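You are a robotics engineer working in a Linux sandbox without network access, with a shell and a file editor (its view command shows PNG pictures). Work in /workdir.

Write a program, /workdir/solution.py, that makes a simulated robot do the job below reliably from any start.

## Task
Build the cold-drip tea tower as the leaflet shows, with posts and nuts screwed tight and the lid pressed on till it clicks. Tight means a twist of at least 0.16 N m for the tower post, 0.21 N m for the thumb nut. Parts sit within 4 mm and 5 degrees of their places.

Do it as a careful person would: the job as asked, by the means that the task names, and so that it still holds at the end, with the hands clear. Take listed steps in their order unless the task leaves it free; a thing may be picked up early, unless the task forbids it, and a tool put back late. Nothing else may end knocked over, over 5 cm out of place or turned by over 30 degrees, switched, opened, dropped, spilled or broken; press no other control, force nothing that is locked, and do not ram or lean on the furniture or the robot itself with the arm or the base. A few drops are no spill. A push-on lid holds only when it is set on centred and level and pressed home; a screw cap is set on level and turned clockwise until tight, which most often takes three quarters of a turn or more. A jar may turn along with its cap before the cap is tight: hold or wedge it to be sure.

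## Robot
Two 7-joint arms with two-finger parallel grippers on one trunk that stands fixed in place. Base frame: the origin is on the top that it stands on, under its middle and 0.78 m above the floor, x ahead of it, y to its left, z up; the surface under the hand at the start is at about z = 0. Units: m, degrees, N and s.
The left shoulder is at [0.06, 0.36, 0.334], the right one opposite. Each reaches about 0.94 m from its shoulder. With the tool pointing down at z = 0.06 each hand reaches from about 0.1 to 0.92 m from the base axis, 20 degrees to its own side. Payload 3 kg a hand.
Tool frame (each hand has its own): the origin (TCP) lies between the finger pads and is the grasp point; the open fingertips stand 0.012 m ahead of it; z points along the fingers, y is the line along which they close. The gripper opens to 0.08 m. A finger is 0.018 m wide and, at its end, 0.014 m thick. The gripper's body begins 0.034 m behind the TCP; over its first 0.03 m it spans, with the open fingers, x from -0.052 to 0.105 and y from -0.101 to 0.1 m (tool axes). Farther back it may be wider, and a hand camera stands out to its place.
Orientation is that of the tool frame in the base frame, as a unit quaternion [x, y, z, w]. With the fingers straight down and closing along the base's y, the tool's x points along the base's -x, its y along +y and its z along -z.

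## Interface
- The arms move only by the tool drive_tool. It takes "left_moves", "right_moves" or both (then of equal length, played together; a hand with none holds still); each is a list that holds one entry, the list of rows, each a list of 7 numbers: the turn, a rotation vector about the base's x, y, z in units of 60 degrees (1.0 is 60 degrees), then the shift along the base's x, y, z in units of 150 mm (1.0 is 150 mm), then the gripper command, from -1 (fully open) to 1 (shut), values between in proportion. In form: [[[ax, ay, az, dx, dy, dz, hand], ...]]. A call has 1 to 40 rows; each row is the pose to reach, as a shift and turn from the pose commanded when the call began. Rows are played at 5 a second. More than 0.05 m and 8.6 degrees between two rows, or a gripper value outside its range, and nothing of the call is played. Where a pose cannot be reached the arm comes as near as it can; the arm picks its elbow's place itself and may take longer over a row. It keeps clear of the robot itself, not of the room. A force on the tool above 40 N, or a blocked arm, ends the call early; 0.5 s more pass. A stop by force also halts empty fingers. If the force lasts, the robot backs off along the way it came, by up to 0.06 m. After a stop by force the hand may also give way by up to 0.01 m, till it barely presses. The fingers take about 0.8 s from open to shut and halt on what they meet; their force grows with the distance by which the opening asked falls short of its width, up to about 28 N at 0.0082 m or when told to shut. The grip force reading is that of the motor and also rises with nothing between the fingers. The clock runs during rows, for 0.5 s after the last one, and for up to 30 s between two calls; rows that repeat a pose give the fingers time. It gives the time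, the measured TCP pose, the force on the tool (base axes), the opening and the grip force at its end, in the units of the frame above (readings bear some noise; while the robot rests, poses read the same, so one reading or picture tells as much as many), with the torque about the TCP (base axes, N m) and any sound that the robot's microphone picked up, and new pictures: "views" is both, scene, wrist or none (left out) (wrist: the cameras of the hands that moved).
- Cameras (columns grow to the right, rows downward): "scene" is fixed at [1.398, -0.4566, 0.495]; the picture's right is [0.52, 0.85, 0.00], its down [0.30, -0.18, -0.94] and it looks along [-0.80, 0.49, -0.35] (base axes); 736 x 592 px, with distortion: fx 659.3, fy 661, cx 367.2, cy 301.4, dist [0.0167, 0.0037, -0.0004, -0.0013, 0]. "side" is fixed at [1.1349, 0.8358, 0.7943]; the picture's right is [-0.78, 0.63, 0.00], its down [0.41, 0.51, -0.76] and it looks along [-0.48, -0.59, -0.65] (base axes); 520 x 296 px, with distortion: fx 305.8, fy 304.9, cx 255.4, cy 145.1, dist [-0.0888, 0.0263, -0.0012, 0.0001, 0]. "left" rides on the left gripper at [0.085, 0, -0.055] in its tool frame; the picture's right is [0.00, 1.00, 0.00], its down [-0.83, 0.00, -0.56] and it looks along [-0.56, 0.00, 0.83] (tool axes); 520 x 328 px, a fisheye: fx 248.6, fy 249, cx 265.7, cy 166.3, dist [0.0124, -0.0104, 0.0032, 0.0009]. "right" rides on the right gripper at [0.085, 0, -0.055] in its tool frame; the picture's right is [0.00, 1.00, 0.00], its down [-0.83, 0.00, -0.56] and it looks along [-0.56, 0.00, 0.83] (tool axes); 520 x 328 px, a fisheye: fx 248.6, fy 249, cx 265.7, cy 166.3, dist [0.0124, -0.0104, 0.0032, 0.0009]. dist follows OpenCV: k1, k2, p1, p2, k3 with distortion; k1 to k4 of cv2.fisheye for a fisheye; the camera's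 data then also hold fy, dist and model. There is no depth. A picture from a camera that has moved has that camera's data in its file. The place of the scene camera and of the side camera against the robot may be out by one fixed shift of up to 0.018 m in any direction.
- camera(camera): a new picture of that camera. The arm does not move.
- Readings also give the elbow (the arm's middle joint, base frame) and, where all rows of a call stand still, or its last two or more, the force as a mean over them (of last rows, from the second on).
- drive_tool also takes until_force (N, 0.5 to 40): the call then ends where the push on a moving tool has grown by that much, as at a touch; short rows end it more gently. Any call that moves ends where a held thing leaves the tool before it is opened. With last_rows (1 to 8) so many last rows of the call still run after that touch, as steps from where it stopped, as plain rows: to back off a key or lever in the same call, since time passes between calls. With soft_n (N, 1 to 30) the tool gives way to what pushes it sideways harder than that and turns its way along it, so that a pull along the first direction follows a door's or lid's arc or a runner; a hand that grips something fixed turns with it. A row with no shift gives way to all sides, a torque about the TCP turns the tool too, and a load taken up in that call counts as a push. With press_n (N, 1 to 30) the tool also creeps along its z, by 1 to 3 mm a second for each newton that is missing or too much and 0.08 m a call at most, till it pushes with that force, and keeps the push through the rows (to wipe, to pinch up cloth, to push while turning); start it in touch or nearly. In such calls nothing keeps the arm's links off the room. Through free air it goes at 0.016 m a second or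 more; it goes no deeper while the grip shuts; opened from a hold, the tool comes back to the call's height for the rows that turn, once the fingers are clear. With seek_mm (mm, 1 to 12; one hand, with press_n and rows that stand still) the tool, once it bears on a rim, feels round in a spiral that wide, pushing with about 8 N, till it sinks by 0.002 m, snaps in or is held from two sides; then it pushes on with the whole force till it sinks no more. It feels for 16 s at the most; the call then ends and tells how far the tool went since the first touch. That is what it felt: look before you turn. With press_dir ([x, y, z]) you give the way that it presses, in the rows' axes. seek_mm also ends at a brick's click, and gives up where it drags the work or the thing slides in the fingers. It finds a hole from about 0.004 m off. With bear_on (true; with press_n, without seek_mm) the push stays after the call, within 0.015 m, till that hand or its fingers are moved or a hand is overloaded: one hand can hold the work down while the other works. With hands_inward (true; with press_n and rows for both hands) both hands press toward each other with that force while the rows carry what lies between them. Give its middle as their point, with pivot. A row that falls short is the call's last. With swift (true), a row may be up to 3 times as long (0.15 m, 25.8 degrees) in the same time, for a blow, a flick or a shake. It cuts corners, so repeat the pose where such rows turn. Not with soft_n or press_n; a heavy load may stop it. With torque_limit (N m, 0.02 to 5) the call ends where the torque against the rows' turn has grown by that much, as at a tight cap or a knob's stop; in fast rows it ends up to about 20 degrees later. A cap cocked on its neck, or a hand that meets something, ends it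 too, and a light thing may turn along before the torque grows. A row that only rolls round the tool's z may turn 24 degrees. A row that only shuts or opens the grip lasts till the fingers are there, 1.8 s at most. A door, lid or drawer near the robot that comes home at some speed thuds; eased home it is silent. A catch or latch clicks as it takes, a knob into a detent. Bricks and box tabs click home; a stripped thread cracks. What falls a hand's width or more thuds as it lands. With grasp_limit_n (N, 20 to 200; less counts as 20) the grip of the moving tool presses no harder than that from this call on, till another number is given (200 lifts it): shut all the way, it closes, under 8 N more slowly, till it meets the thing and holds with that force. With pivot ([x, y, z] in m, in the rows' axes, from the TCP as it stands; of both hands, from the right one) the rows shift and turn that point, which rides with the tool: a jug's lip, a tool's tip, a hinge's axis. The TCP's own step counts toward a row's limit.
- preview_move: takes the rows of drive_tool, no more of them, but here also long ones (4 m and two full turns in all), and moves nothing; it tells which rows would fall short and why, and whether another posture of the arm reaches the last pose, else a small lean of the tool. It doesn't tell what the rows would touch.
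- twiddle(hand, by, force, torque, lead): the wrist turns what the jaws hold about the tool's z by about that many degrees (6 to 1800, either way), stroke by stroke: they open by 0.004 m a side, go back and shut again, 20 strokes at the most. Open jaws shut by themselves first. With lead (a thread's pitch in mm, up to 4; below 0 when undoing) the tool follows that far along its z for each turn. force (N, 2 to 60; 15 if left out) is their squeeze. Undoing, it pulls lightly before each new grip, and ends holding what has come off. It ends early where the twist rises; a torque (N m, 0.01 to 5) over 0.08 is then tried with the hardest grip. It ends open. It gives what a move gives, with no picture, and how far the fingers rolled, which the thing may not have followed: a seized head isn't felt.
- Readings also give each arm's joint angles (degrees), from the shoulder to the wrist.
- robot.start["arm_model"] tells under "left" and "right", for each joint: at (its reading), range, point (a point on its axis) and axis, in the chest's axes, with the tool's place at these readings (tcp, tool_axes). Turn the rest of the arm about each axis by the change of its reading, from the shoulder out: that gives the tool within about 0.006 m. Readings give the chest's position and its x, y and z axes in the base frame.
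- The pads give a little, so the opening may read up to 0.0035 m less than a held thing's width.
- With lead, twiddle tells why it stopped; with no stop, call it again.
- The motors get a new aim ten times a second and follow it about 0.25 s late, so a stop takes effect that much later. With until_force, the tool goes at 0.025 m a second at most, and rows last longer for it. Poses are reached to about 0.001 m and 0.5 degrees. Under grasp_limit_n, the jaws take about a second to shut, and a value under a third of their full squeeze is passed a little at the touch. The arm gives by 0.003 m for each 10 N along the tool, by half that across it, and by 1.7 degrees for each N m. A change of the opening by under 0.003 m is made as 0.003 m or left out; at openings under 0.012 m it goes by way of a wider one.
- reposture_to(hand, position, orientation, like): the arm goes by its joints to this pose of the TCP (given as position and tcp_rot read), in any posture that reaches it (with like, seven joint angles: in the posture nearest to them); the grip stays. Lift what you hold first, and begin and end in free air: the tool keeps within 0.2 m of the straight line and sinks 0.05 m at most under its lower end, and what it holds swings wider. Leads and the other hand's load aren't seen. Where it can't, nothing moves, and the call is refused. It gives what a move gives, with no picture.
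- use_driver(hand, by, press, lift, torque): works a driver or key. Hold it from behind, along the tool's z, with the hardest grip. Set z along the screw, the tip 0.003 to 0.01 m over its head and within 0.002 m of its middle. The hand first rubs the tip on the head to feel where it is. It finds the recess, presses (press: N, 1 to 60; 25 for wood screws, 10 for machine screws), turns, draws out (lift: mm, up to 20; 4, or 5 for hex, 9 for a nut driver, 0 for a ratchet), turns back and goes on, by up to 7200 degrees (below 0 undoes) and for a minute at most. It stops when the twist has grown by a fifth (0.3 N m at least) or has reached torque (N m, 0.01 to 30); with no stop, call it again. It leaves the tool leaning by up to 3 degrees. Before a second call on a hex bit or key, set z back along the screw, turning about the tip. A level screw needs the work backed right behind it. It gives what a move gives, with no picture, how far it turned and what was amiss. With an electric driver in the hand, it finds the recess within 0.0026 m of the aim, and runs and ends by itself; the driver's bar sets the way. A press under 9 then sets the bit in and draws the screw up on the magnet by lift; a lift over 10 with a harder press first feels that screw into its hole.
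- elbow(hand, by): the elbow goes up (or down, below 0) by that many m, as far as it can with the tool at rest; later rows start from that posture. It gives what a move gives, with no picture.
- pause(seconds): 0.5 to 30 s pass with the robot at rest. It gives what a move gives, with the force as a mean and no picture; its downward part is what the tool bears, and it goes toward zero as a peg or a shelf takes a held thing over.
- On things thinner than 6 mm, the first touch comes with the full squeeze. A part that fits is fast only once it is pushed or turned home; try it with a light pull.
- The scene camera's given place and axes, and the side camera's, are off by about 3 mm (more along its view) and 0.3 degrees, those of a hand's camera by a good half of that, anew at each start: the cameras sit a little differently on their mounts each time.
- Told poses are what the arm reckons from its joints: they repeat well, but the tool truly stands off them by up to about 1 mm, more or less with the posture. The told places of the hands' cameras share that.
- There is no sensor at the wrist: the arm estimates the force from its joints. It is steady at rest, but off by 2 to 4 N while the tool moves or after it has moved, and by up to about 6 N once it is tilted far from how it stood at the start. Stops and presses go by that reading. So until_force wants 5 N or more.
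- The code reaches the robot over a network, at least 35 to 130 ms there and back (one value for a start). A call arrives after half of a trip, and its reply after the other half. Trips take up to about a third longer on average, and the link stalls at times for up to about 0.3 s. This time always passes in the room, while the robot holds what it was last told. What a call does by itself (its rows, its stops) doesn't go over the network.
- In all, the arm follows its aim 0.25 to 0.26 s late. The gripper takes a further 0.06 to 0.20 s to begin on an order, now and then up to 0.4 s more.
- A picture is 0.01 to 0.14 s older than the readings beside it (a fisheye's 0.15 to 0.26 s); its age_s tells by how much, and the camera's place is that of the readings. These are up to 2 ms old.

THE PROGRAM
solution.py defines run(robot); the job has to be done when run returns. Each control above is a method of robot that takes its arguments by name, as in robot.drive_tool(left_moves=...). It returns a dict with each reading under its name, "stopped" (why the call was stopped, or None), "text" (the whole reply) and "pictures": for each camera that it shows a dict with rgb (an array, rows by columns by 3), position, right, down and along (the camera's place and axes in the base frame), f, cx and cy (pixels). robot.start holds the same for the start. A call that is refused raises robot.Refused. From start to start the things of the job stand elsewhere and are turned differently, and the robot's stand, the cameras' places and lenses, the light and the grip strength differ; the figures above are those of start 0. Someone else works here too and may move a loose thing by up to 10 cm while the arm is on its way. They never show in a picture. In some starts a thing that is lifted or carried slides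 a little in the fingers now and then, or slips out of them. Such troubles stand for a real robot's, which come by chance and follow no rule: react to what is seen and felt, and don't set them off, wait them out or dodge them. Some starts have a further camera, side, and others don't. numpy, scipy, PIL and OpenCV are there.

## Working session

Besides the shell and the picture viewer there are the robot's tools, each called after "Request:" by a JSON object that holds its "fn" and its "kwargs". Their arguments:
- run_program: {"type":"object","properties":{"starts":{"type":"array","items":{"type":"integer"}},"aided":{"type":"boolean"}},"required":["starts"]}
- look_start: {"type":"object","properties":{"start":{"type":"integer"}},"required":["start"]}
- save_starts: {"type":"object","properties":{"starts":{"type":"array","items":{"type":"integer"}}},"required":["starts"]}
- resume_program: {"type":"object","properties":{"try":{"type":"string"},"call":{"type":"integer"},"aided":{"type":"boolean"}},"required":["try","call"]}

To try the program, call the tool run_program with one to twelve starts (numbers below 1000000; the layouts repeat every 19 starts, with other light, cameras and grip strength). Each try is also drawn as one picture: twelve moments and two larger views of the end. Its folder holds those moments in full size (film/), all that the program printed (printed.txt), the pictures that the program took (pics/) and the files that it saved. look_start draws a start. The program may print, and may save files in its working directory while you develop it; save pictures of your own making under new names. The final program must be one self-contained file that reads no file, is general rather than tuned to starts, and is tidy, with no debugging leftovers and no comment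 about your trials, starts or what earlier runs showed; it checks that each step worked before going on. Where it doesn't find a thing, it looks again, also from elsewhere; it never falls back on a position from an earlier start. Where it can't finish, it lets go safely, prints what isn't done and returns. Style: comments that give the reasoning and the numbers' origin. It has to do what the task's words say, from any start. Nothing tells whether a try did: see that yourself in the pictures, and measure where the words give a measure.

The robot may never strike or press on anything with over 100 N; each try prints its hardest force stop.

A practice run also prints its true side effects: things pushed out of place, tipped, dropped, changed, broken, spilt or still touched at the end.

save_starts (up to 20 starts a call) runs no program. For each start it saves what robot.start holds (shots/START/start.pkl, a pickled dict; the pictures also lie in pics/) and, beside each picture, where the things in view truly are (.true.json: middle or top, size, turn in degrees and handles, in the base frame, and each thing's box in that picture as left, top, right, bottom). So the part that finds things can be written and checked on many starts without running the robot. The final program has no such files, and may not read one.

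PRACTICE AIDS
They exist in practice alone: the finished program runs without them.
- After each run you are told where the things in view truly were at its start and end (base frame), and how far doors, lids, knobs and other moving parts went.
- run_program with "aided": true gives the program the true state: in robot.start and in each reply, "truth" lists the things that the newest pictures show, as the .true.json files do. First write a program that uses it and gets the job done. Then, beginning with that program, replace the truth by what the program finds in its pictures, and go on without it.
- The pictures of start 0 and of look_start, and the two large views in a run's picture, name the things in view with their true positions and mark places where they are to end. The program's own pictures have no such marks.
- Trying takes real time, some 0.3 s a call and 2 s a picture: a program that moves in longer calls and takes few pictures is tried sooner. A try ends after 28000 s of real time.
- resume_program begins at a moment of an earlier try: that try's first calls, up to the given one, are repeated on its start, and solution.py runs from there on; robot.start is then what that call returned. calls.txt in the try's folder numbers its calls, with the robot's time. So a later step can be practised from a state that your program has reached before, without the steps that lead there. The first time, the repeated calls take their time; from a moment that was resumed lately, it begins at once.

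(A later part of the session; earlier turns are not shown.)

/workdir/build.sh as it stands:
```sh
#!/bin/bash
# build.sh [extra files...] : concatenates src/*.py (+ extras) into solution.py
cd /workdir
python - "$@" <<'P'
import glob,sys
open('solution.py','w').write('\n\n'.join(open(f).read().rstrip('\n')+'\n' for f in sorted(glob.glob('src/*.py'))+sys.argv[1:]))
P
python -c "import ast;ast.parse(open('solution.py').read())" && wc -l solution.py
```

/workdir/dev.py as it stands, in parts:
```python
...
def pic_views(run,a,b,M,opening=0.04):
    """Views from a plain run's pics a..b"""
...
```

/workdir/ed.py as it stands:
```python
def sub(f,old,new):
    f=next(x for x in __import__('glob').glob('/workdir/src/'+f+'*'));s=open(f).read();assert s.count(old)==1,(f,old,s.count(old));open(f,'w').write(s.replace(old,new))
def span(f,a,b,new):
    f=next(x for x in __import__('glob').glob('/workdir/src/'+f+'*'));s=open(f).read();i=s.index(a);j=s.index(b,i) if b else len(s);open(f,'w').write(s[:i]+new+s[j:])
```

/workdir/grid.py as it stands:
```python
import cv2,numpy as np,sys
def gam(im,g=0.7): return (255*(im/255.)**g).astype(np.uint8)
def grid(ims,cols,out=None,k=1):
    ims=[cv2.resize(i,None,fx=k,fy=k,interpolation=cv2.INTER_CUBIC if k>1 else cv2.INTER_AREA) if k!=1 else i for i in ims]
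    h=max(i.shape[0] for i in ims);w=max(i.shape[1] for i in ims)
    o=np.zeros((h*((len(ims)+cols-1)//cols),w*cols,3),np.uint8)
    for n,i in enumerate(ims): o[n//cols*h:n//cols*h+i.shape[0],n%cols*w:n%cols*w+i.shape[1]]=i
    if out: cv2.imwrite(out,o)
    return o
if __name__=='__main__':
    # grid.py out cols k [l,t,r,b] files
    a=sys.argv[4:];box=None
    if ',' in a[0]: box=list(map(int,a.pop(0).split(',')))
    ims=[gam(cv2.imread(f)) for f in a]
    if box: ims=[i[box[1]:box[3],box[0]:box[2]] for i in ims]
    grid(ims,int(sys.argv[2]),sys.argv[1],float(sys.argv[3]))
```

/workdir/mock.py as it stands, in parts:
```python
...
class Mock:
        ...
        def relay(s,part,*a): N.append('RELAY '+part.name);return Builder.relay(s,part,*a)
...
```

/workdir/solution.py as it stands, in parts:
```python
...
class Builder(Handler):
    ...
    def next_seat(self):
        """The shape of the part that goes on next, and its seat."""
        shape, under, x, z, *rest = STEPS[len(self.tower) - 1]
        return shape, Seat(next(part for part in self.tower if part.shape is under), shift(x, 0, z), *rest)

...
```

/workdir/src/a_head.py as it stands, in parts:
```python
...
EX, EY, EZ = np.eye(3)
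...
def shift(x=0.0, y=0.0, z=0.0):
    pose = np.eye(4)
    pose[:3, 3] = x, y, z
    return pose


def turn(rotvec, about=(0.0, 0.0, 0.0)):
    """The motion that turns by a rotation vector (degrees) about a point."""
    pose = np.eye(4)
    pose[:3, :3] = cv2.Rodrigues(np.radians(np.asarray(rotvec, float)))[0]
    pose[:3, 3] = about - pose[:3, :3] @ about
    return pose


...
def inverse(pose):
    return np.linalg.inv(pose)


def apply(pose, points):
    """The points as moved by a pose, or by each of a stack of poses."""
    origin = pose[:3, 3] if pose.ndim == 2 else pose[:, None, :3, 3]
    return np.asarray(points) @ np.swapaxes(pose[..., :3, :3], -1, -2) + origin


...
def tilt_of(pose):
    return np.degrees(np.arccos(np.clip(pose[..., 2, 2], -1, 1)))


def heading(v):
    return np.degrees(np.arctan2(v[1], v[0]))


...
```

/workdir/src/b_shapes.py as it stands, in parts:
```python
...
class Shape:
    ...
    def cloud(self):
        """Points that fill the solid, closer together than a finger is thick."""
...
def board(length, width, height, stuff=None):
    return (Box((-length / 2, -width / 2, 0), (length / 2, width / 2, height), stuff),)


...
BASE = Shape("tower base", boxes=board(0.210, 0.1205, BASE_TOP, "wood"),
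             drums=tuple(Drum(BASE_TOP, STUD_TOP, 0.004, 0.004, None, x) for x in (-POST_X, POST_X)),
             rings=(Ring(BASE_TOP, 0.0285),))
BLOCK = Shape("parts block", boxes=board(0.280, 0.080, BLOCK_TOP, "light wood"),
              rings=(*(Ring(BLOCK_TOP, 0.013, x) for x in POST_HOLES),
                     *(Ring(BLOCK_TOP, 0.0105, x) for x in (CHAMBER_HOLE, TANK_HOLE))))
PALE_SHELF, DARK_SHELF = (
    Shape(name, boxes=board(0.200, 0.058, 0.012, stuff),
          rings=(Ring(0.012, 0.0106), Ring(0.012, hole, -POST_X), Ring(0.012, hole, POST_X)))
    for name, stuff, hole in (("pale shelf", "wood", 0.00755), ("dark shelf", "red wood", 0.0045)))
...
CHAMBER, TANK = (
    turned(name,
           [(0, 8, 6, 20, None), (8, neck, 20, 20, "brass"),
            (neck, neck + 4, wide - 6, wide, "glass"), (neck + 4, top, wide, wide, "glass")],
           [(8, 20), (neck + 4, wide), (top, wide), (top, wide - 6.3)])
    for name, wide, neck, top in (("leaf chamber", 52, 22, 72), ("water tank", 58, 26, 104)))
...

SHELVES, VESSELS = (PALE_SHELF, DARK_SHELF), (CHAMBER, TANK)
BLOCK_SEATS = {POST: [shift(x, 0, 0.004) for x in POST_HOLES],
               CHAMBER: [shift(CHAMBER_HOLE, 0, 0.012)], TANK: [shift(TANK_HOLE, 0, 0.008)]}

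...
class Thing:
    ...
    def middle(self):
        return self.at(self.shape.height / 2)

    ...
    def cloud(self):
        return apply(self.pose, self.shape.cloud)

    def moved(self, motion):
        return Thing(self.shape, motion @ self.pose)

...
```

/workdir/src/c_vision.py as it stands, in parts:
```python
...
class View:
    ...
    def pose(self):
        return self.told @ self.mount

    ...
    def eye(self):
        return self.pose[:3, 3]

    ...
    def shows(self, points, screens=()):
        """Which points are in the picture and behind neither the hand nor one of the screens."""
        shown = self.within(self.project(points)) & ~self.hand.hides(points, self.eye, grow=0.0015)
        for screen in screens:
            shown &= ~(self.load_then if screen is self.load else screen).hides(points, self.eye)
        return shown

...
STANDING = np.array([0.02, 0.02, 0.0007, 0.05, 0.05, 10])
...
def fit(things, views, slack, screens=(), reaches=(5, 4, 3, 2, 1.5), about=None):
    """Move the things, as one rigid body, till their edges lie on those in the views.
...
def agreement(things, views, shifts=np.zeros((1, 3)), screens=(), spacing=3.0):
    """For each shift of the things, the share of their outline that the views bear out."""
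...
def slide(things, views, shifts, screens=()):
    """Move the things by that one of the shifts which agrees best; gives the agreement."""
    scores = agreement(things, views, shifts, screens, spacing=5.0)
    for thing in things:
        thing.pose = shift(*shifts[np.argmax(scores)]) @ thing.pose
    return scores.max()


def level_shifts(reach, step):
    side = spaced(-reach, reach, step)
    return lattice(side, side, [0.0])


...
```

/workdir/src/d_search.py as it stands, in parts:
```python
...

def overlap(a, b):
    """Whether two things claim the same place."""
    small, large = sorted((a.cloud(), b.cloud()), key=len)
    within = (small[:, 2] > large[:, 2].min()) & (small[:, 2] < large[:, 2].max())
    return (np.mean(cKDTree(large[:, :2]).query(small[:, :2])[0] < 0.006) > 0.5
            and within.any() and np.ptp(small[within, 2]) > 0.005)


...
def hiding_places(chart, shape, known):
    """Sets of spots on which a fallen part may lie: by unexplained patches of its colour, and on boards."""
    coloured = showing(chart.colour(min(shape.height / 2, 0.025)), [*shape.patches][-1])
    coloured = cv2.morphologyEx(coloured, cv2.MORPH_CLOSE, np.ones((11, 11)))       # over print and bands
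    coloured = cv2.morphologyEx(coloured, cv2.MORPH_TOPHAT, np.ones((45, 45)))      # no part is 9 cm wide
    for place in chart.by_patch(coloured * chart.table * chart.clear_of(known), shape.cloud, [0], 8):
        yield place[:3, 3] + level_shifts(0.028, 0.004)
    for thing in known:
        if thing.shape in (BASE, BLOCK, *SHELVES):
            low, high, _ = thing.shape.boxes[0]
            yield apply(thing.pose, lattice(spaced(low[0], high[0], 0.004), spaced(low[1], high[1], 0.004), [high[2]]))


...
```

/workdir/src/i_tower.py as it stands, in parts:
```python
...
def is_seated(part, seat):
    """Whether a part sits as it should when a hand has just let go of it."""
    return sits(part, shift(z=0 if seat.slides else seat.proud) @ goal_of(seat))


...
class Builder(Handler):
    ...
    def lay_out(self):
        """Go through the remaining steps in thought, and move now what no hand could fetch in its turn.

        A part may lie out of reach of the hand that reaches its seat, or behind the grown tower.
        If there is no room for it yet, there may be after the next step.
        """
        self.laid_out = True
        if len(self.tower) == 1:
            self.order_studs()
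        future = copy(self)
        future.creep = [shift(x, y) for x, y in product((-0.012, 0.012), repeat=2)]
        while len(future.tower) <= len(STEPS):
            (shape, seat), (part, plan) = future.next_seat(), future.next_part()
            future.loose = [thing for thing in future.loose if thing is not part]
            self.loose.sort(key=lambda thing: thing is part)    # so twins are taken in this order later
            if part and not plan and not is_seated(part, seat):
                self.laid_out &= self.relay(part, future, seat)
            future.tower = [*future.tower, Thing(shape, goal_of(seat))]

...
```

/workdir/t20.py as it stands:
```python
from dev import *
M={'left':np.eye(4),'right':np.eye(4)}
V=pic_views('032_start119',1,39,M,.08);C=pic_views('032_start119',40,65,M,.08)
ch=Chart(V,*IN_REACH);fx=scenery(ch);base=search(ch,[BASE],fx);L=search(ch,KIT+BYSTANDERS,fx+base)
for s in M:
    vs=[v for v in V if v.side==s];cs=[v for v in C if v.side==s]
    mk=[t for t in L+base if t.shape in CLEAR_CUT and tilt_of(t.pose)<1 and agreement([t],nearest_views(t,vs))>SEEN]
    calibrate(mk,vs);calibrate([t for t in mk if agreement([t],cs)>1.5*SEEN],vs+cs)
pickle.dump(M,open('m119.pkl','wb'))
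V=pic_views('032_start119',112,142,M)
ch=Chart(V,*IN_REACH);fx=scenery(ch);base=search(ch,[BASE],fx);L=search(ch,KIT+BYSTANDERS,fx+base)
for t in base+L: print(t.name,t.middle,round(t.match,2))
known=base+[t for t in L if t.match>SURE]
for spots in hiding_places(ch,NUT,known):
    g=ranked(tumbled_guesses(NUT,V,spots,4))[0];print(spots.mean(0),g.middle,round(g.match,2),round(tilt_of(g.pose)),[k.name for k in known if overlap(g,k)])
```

```bash
cd /workdir; cat > t21.py <<'E'
from dev import *
import sys
run=sys.argv[1];x,y,yaw=map(float,sys.argv[2:5])
M={'left':np.eye(4),'right':np.eye(4)}
b=Thing(BASE,shift(x,y,0)@turn(yaw*EZ));last=b.pose;prev=0
for v in pic_views(run,60,2000,M):
    if np.linalg.norm(v.eye[:2]-b.middle[:2])>.25 or v.shows(b.cloud()[::20]).mean()<.5: continue
    c=[b.moved(turn(a*EZ,b.middle)) for a in range(-16,9,2)]
    s=[slide([t],[v],level_shifts(.024,.002)) for t in c];t=c[int(np.argmax(s))];fit([t],[v],STANDING);m=agreement([t],[v])[0]
    if m<.42: continue
    b=t;d=np.linalg.norm((b.pose-last)[:2,3]);da=(heading(b.pose[:3,0])-heading(last[:3,0])+180)%360-180
    if d>.005 or abs(da)>1.5:
        print(prev,'->',v.n,v.side[0],'tcp',v.tool[:3,3].round(3),'tilt',round(180-tilt_of(v.tool)),'base',b.pose[:2,3].round(3),round(heading(b.pose[:3,0])),round(m,2));last=b.pose
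    prev=v.n
E
(python t21.py 032_start120 .554 .209 -91 > a.txt &  python t21.py 032_start115 .507 .082 91 > b.txt; wait); cat a.txt; echo; cat b.txt
```

```text
152 -> 154 l tcp [0.406 0.27  0.389] tilt 20 base [0.549 0.211] -91 0.79
245 -> 251 r tcp [0.547 0.13  0.218] tilt 0 base [0.553 0.207] -93 0.81
257 -> 264 r tcp [0.549 0.126 0.217] tilt 0 base [0.556 0.205] -95 0.81
270 -> 276 r tcp [0.549 0.123 0.215] tilt 1 base [0.558 0.202] -97 0.81
282 -> 289 r tcp [0.548 0.122 0.214] tilt 0 base [0.559 0.199] -99 0.82
297 -> 339 l tcp [0.576 0.278 0.297] tilt 0 base [0.563 0.198] -101 0.75
376 -> 382 l tcp [0.575 0.278 0.217] tilt 1 base [0.563 0.199] -99 0.73
497 -> 499 l tcp [0.673 0.211 0.29 ] tilt 0 base [0.556 0.202] -98 0.45
508 -> 558 l tcp [0.472 0.27  0.389] tilt 20 base [0.56  0.198] -98 0.49
562 -> 564 l tcp [0.467 0.171 0.389] tilt 20 base [0.561 0.204] -98 0.46
620 -> 662 l tcp [0.55  0.12  0.287] tilt 1 base [0.562 0.199] -98 0.6
691 -> 697 r tcp [0.546 0.121 0.247] tilt 0 base [0.562 0.2  ] -100 0.52
697 -> 804 l tcp [0.461 0.38  0.389] tilt 20 base [0.573 0.181] -111 0.54
804 -> 812 l tcp [0.438 0.221 0.389] tilt 19 base [0.57  0.188] -111 0.43
839 -> 961 r tcp [0.571 0.185 0.365] tilt 1 base [0.551 0.211] -111 0.55

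154 -> 161 l tcp [ 0.506 -0.     0.216] tilt 0 base [0.504 0.078] 89 0.8
299 -> 345 r tcp [0.503 0.079 0.431] tilt 0 base [0.508 0.078] 86 0.72
415 -> 431 r tcp [0.508 0.078 0.336] tilt 0 base [0.507 0.071] 86 0.51
451 -> 477 r tcp [ 0.653 -0.01   0.33 ] tilt 20 base [0.507 0.079] 87 0.55
497 -> 525 r tcp [0.508 0.078 0.308] tilt 0 base [0.507 0.07 ] 86 0.46
525 -> 591 l tcp [0.473 0.269 0.389] tilt 20 base [0.506 0.082] 86 0.54
595 -> 598 l tcp [0.467 0.17  0.388] tilt 20 base [0.513 0.103] 86 0.47
598 -> 615 r tcp [0.613 0.012 0.28 ] tilt 0 base [0.508 0.078] 87 0.48
638 -> 640 l tcp [ 0.504 -0.001  0.268] tilt 1 base [0.511 0.077] 84 0.44
640 -> 643 l tcp [ 0.504 -0.001  0.25 ] tilt 1 base [0.506 0.079] 86 0.52
643 -> 666 r tcp [ 0.498 -0.002  0.248] tilt 0 base [0.512 0.073] 82 0.47
672 -> 678 r tcp [ 0.496 -0.006  0.247] tilt 0 base [0.515 0.07 ] 80 0.46
678 -> 748 r tcp [0.541 0.138 0.288] tilt 2 base [0.521 0.06 ] 72 0.55
775 -> 781 r tcp [0.543 0.136 0.247] tilt 0 base [0.521 0.061] 74 0.53
799 -> 805 r tcp [0.539 0.14  0.244] tilt 0 base [0.518 0.063] 76 0.52
866 -> 883 r tcp [0.514 0.055 0.392] tilt 0 base [0.529 0.061] 75 0.45
883 -> 885 r tcp [0.527 0.06  0.392] tilt 0 base [0.517 0.064] 76 0.43
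```

```bash
cd /workdir && ls runs/032_start120/pics | grep png | sort -n | sed 's/\.png//; s/_right/R/; s/_left/L/' | awk '{n=$0+0; if(n>=640&&n<=830) printf "%s ",$0}'; echo; cat > t22.py <<'E'
from dev import *
M={'left':np.eye(4),'right':np.eye(4)}
for r,a,b in (('032_start120',662,960),('032_start115',640,860)):
  print('; '.join(f"{v.n}{v.side[0]} {','.join('%.1f'%x for x in v.tool[:3,3]*1000)}" for v in pic_views(r,a,b,M) if v.tool[2,3]<.32))
E
python t22.py
```

```text
641L 643L 647L 650L 653L 655L 660L 662L 664L 667L 671L 678R 684R 691R 697R 703R 709R 715R 721R 728R 734R 742R 762L 764L 769L 772L 774L 775L 779L 781L 784L 789R 791R 793R 795R 797R 799R 801R 804L 806L 808L 810L 812L 814L 816L 820L 822L 827L 830L 
662l 550.5,120.5,287.2; 664l 550.3,120.2,267.2; 667l 550.7,121.3,249.2; 671l 550.0,121.7,308.8; 678r 549.4,122.2,250.1; 684r 549.8,120.3,249.5; 691r 549.5,119.9,249.2; 697r 545.6,120.6,247.4; 703r 542.0,119.4,246.8; 709r 541.7,119.1,246.0; 715r 543.7,117.5,245.2; 721r 541.9,117.9,243.5; 728r 543.4,112.3,243.5; 734r 542.9,111.7,242.1; 742r 542.2,110.8,303.0; 762l 557.9,556.8,94.8; 764l 560.2,555.8,34.5; 769l 560.0,555.5,75.2; 772l 588.5,263.3,288.2; 774l 588.9,263.0,267.4; 775l 589.0,263.0,267.3; 779l 526.2,440.1,209.9; 781l 526.7,439.8,29.2; 784l 527.0,440.1,15.7; 820l 525.9,441.8,95.2; 822l 525.9,442.0,34.3; 827l 526.2,441.4,74.8; 830l 600.6,259.3,287.6; 832l 600.6,259.6,267.2; 835l 601.0,258.6,249.5; 839l 600.4,258.5,309.0; 844l 600.2,260.0,249.6; 850l 600.1,262.5,249.2; 856l 601.6,260.8,248.3; 862l 601.7,260.6,248.0; 868l 601.8,261.7,246.9; 875l 601.5,259.3,245.4; 881l 601.8,260.7,244.7; 887l 600.7,261.1,244.5; 893l 599.8,258.9,242.9; 899l 599.2,259.1,242.4; 907l 601.0,261.0,301.5; 928r 667.6,48.0,176.6; 930r 666.2,46.8,123.2; 935r 666.8,46.9,156.8; 945r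 571.6,186.1,298.4; 951r 783.6,-135.7,108.5; 953r 785.3,-135.0,48.9; 958r 784.5,-135.6,88.9
640l 503.9,-1.5,268.1; 643l 504.4,-0.8,249.9; 647l 503.3,-1.0,309.0; 654r 503.4,-0.7,249.8; 660r 497.8,-1.6,249.3; 666r 498.0,-1.8,248.2; 672r 496.1,-5.3,247.3; 678r 495.7,-6.4,246.9; 684r 500.3,-7.2,245.8; 691r 492.6,-7.4,245.5; 697r 493.5,-8.4,244.8; 703r 494.3,-10.8,242.9; 709r 497.9,-12.5,242.7; 717r 497.0,-15.1,302.8; 738r 606.8,-195.7,95.8; 740r 606.2,-195.7,35.6; 745r 606.4,-196.5,75.2; 748r 540.8,138.0,287.6; 750r 541.3,139.2,268.1; 753r 545.8,137.4,250.1; 757r 546.3,137.0,309.2; 762r 545.8,136.5,250.6; 768r 545.6,132.4,249.5; 775r 544.7,135.2,248.9; 781r 543.2,135.9,247.4; 787r 541.4,137.3,247.6; 793r 540.6,138.4,245.4; 799r 539.7,137.3,245.3; 805r 538.7,140.0,243.9; 811r 535.6,140.0,243.9; 818r 535.3,142.1,242.7; 824r 533.7,141.0,242.8; 832r 538.3,137.8,302.3; 851r 507.5,63.6,287.4; 853r 522.3,54.4,287.9; 855r 527.0,59.2,287.3; 858r 616.7,-69.7,109.5; 860r 619.2,-77.2,77.1
```

```bash
cd /workdir && python - <<'E'
from ed import *
sub('d_','''def overlap(a, b):
    """Whether two things claim the same place."""
''','''def lies_on(thing, other):
    """Whether a round thing has come to lie on top of a board."""
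    if not thing.shape.is_round or other.shape not in BOARDS:
        return False
    corner, points = other.shape.boxes[0].high, apply(inverse(other.pose), thing.cloud())
    over = (np.abs(points[:, :2]) < corner[:2]).all(1)
    return over.mean() > 0.4 and points[over, 2].min() > corner[2] - 0.006      # the base's recess is 5 mm deep


def overlap(a, b):
    """Whether two things claim the same place."""
    if lies_on(a, b) or lies_on(b, a):
        return False
''')
sub('d_','if thing.shape in (BASE, BLOCK, *SHELVES):','if thing.shape in BOARDS:')
sub('b_','''SHELVES, VESSELS = (PALE_SHELF, DARK_SHELF), (CHAMBER, TANK)
''','''SHELVES, VESSELS = (PALE_SHELF, DARK_SHELF), (CHAMBER, TANK)
BOARDS = (BASE, BLOCK, *SHELVES)
''')
sub('i_','''        A part may lie out of reach of the hand that reaches its seat, or behind the grown tower.
        If there is no room for it yet, there may be after the next step.
''','''        A part may lie out of reach of the hand that reaches its seat, behind the grown tower, or on a board
        that is needed before it. If there is no room for it yet, there may be after the next step.
''')
sub('i_','''            if part and not plan and not is_seated(part, seat):
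                self.laid_out &= self.relay(part, future, seat)
''','''            needed_before = [] if future.tower is self.tower else self.loose + self.tower
            if part and not is_seated(part, seat) and (not plan or any(lies_on(part, t) for t in needed_before)):
                self.laid_out &= self.relay(part, future, seat)
''')
E
grep -n "def lay_out" -A24 src/i_tower.py
```

```text
79:    def lay_out(self):
80-        """Go through the remaining steps in thought, and move now what no hand could fetch in its turn.
81-
82-        A part may lie out of reach of the hand that reaches its seat, behind the grown tower, or on a board
83-        that is needed before it. If there is no room for it yet, there may be after the next step.
84-        """
85-        self.laid_out = True
86-        if len(self.tower) == 1:
87-            self.order_studs()
88-        future = copy(self)
89-        future.creep = [shift(x, y) for x, y in product((-0.012, 0.012), repeat=2)]
90-        while len(future.tower) <= len(STEPS):
91-            (shape, seat), (part, plan) = future.next_seat(), future.next_part()
92-            future.loose = [thing for thing in future.loose if thing is not part]
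93-            self.loose.sort(key=lambda thing: thing is part)    # so twins are taken in this order later
94-            needed_before = [] if future.tower is self.tower else self.loose + self.tower
95-            if part and not is_seated(part, seat) and (not plan or any(lies_on(part, t) for t in needed_before)):
96-                self.laid_out &= self.relay(part, future, seat)
97-            future.tower = [*future.tower, Thing(shape, goal_of(seat))]
98-
99-    def fit_next(self):
100-        """Fetch the next part, set it on its seat and see that it sits there."""
101-        if not self.laid_out:
102-            self.lay_out()
103-        (shape, seat), (part, plan) = self.next_seat(), self.next_part()
```

```bash
cd /workdir && python - <<'E'
from ed import *
sub('i_','''            needed_before = [] if future.tower is self.tower else self.loose + self.tower
            if part and not is_seated(part, seat) and (not plan or any(lies_on(part, t) for t in needed_before)):
''','''            if part and not is_seated(part, seat) and (not plan or self.is_in_the_way(part)):
''')
sub('i_','''    def lay_out(self):
''','''    def is_in_the_way(self, part):
        """Whether a part has fallen on a board before its turn."""
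        return part.shape is not self.next_seat()[0] and any(lies_on(part, thing) for thing in self.loose + self.tower)

    def lay_out(self):
''')
sub('i_','''        """Go through the remaining steps in thought, and move now what no hand could fetch in its turn.

        A part may lie out of reach of the hand that reaches its seat, behind the grown tower, or on a board
        that is needed before it. If there is no room for it yet, there may be after the next step.
''','''        """Go through the remaining steps in thought; move now what is in the way or could not be fetched later.

        A part may lie out of reach of the hand that reaches its seat, or behind the grown tower.
        If there is no room for it yet, there may be after the next step.
''')
E
./build.sh && awk 'length>120' solution.py; python t20.py | tail -4
```

```text
2105 solution.py
[0.6332 0.1397 0.0209] [0.6585 0.2104 0.0287] 0.69 11 []
[ 0.5563 -0.1724  0.0346] [ 0.5504 -0.2825  0.0384] 0.26 5 []
[0.6825 0.4405 0.0242] [0.6697 0.4672 0.0336] 0.25 95 []
[0.6061 0.4881 0.0243] [0.5997 0.5129 0.032 ] 0.18 72 ['dark shelf']
```

```bash
cd /workdir && ./build.sh && grep -n "lies_on\|is_in_the_way\|BOARDS" solution.py && diff solution_032.py solution.py | wc -l && sed -n 103,114p runs/032_start119/calls.txt; ls runs | tail -3
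```

```text
2105 solution.py
296:BOARDS = (BASE, BLOCK, *SHELVES)
789:def lies_on(thing, other):
791:    if not thing.shape.is_round or other.shape not in BOARDS:
800:    if lies_on(a, b) or lies_on(b, a):
900:        if thing.shape in BOARDS:
1905:    def is_in_the_way(self, part):
1907:        return part.shape is not self.next_seat()[0] and any(lies_on(part, thing) for thing in self.loose + self.tower)
1924:            if part and not is_seated(part, seat) and (not plan or self.is_in_the_way(part)):
32
103 288.0 s reposture_to
104 290.1 s reposture_to
105 290.9 s drive_tool
106 293.6 s reposture_to
107 294.5 s drive_tool
108 296.1 s reposture_to
109 296.9 s drive_tool
110 299.4 s reposture_to
111 300.2 s drive_tool
112 303.2 s reposture_to
113 304.0 s drive_tool
114 306.3 s reposture_to
032_start120
032_start121
032_start122
```

Request:
{"fn": "resume_program", "kwargs": {"try": "032_start119", "call": 107}}

```text
start 119: the program ran to its end; ended at 2111 s after 870 calls; force stops 0; side effects: none; picture: runs/033_start119/film.png
truly, at the start (base frame, m): tower base middle [0.634, 0.139, 0.017], turned 93.0 degrees; pale shelf middle [0.683, 0.44, 0.018], turned 58.0 degrees; dark shelf middle [0.606, 0.487, 0.018], turned 58.0 degrees; tea carafe middle [0.696, -0.049, 0.031], turned 7.0 degrees; steel funnel middle [0.707, -0.131, 0.014], turned 74.0 degrees; leaf chamber middle [0.473, 0.024, 0.036], turned 19.0 degrees; filter stone middle [0.656, -0.315, 0.019], turned -147.0 degrees; drip spreader middle [0.785, 0.103, 0.009], turned 122.0 degrees; water tank middle [0.565, -0.069, 0.06], turned 86.0 degrees; tower post middle [0.549, -0.283, 0.115], turned 86.0 degrees; thumb nut middle [0.592, 0.287, 0.008], turned 90.0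 degrees; tower post middle [0.553, -0.228, 0.115], turned 86.0 degrees; thumb nut middle [0.799, 0.31, 0.008], turned -4.0 degrees; tank lid middle [0.768, -0.23, 0.016], turned -16.0 degrees; teapot lid middle [0.347, 0.231, 0.116], turned 150.0 degrees; dark teapot middle [0.35, 0.23, 0.053], turned 150.0 degrees
truly, at the end (base frame, m): tower base middle [0.632, 0.139, 0.017], turned 92.0 degrees; pale shelf middle [0.632, 0.139, 0.121], turned -88.0 degrees; dark shelf middle [0.632, 0.138, 0.221], turned -88.0 degrees; tea carafe middle [0.632, 0.138, 0.046], turned 151.0 degrees; steel funnel middle [0.632, 0.14, 0.075], turned 171.0 degrees; leaf chamber middle [0.633, 0.14, 0.141], turned 32.0 degrees; filter stone middle [0.633, 0.139, 0.15], turned 175.0 degrees; drip spreader middle [0.632, 0.139, 0.179], turned -60.0 degrees; water tank middle [0.632, 0.138, 0.253], turned 143.0 degrees; tower post middle [0.635, 0.059, 0.131], turned 178.0 degrees; thumb nut middle [0.635, 0.059, 0.235], turned -43.0 degrees; tower post middle [0.629, 0.219, 0.131], turned -135.0 degrees; thumb nut middle [0.629, 0.219, 0.235], turned 171.0 degrees; tank lid middle [0.632, 0.138, 0.313], turned -78.0 degrees; tasting bowl middle [0.39, 0.59, 0.015], turned 90.0 degrees; tasting bowl middle [0.25, 0.5, 0.015], turned 90.0 degrees
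Setback: the thumb nut has slipped out of the left hand.
Setback: the tea carafe is not where it was.
The tea tower is built.
```

```bash
cd /workdir && cp solution.py solution_034.py
```

```text
(no output)
```

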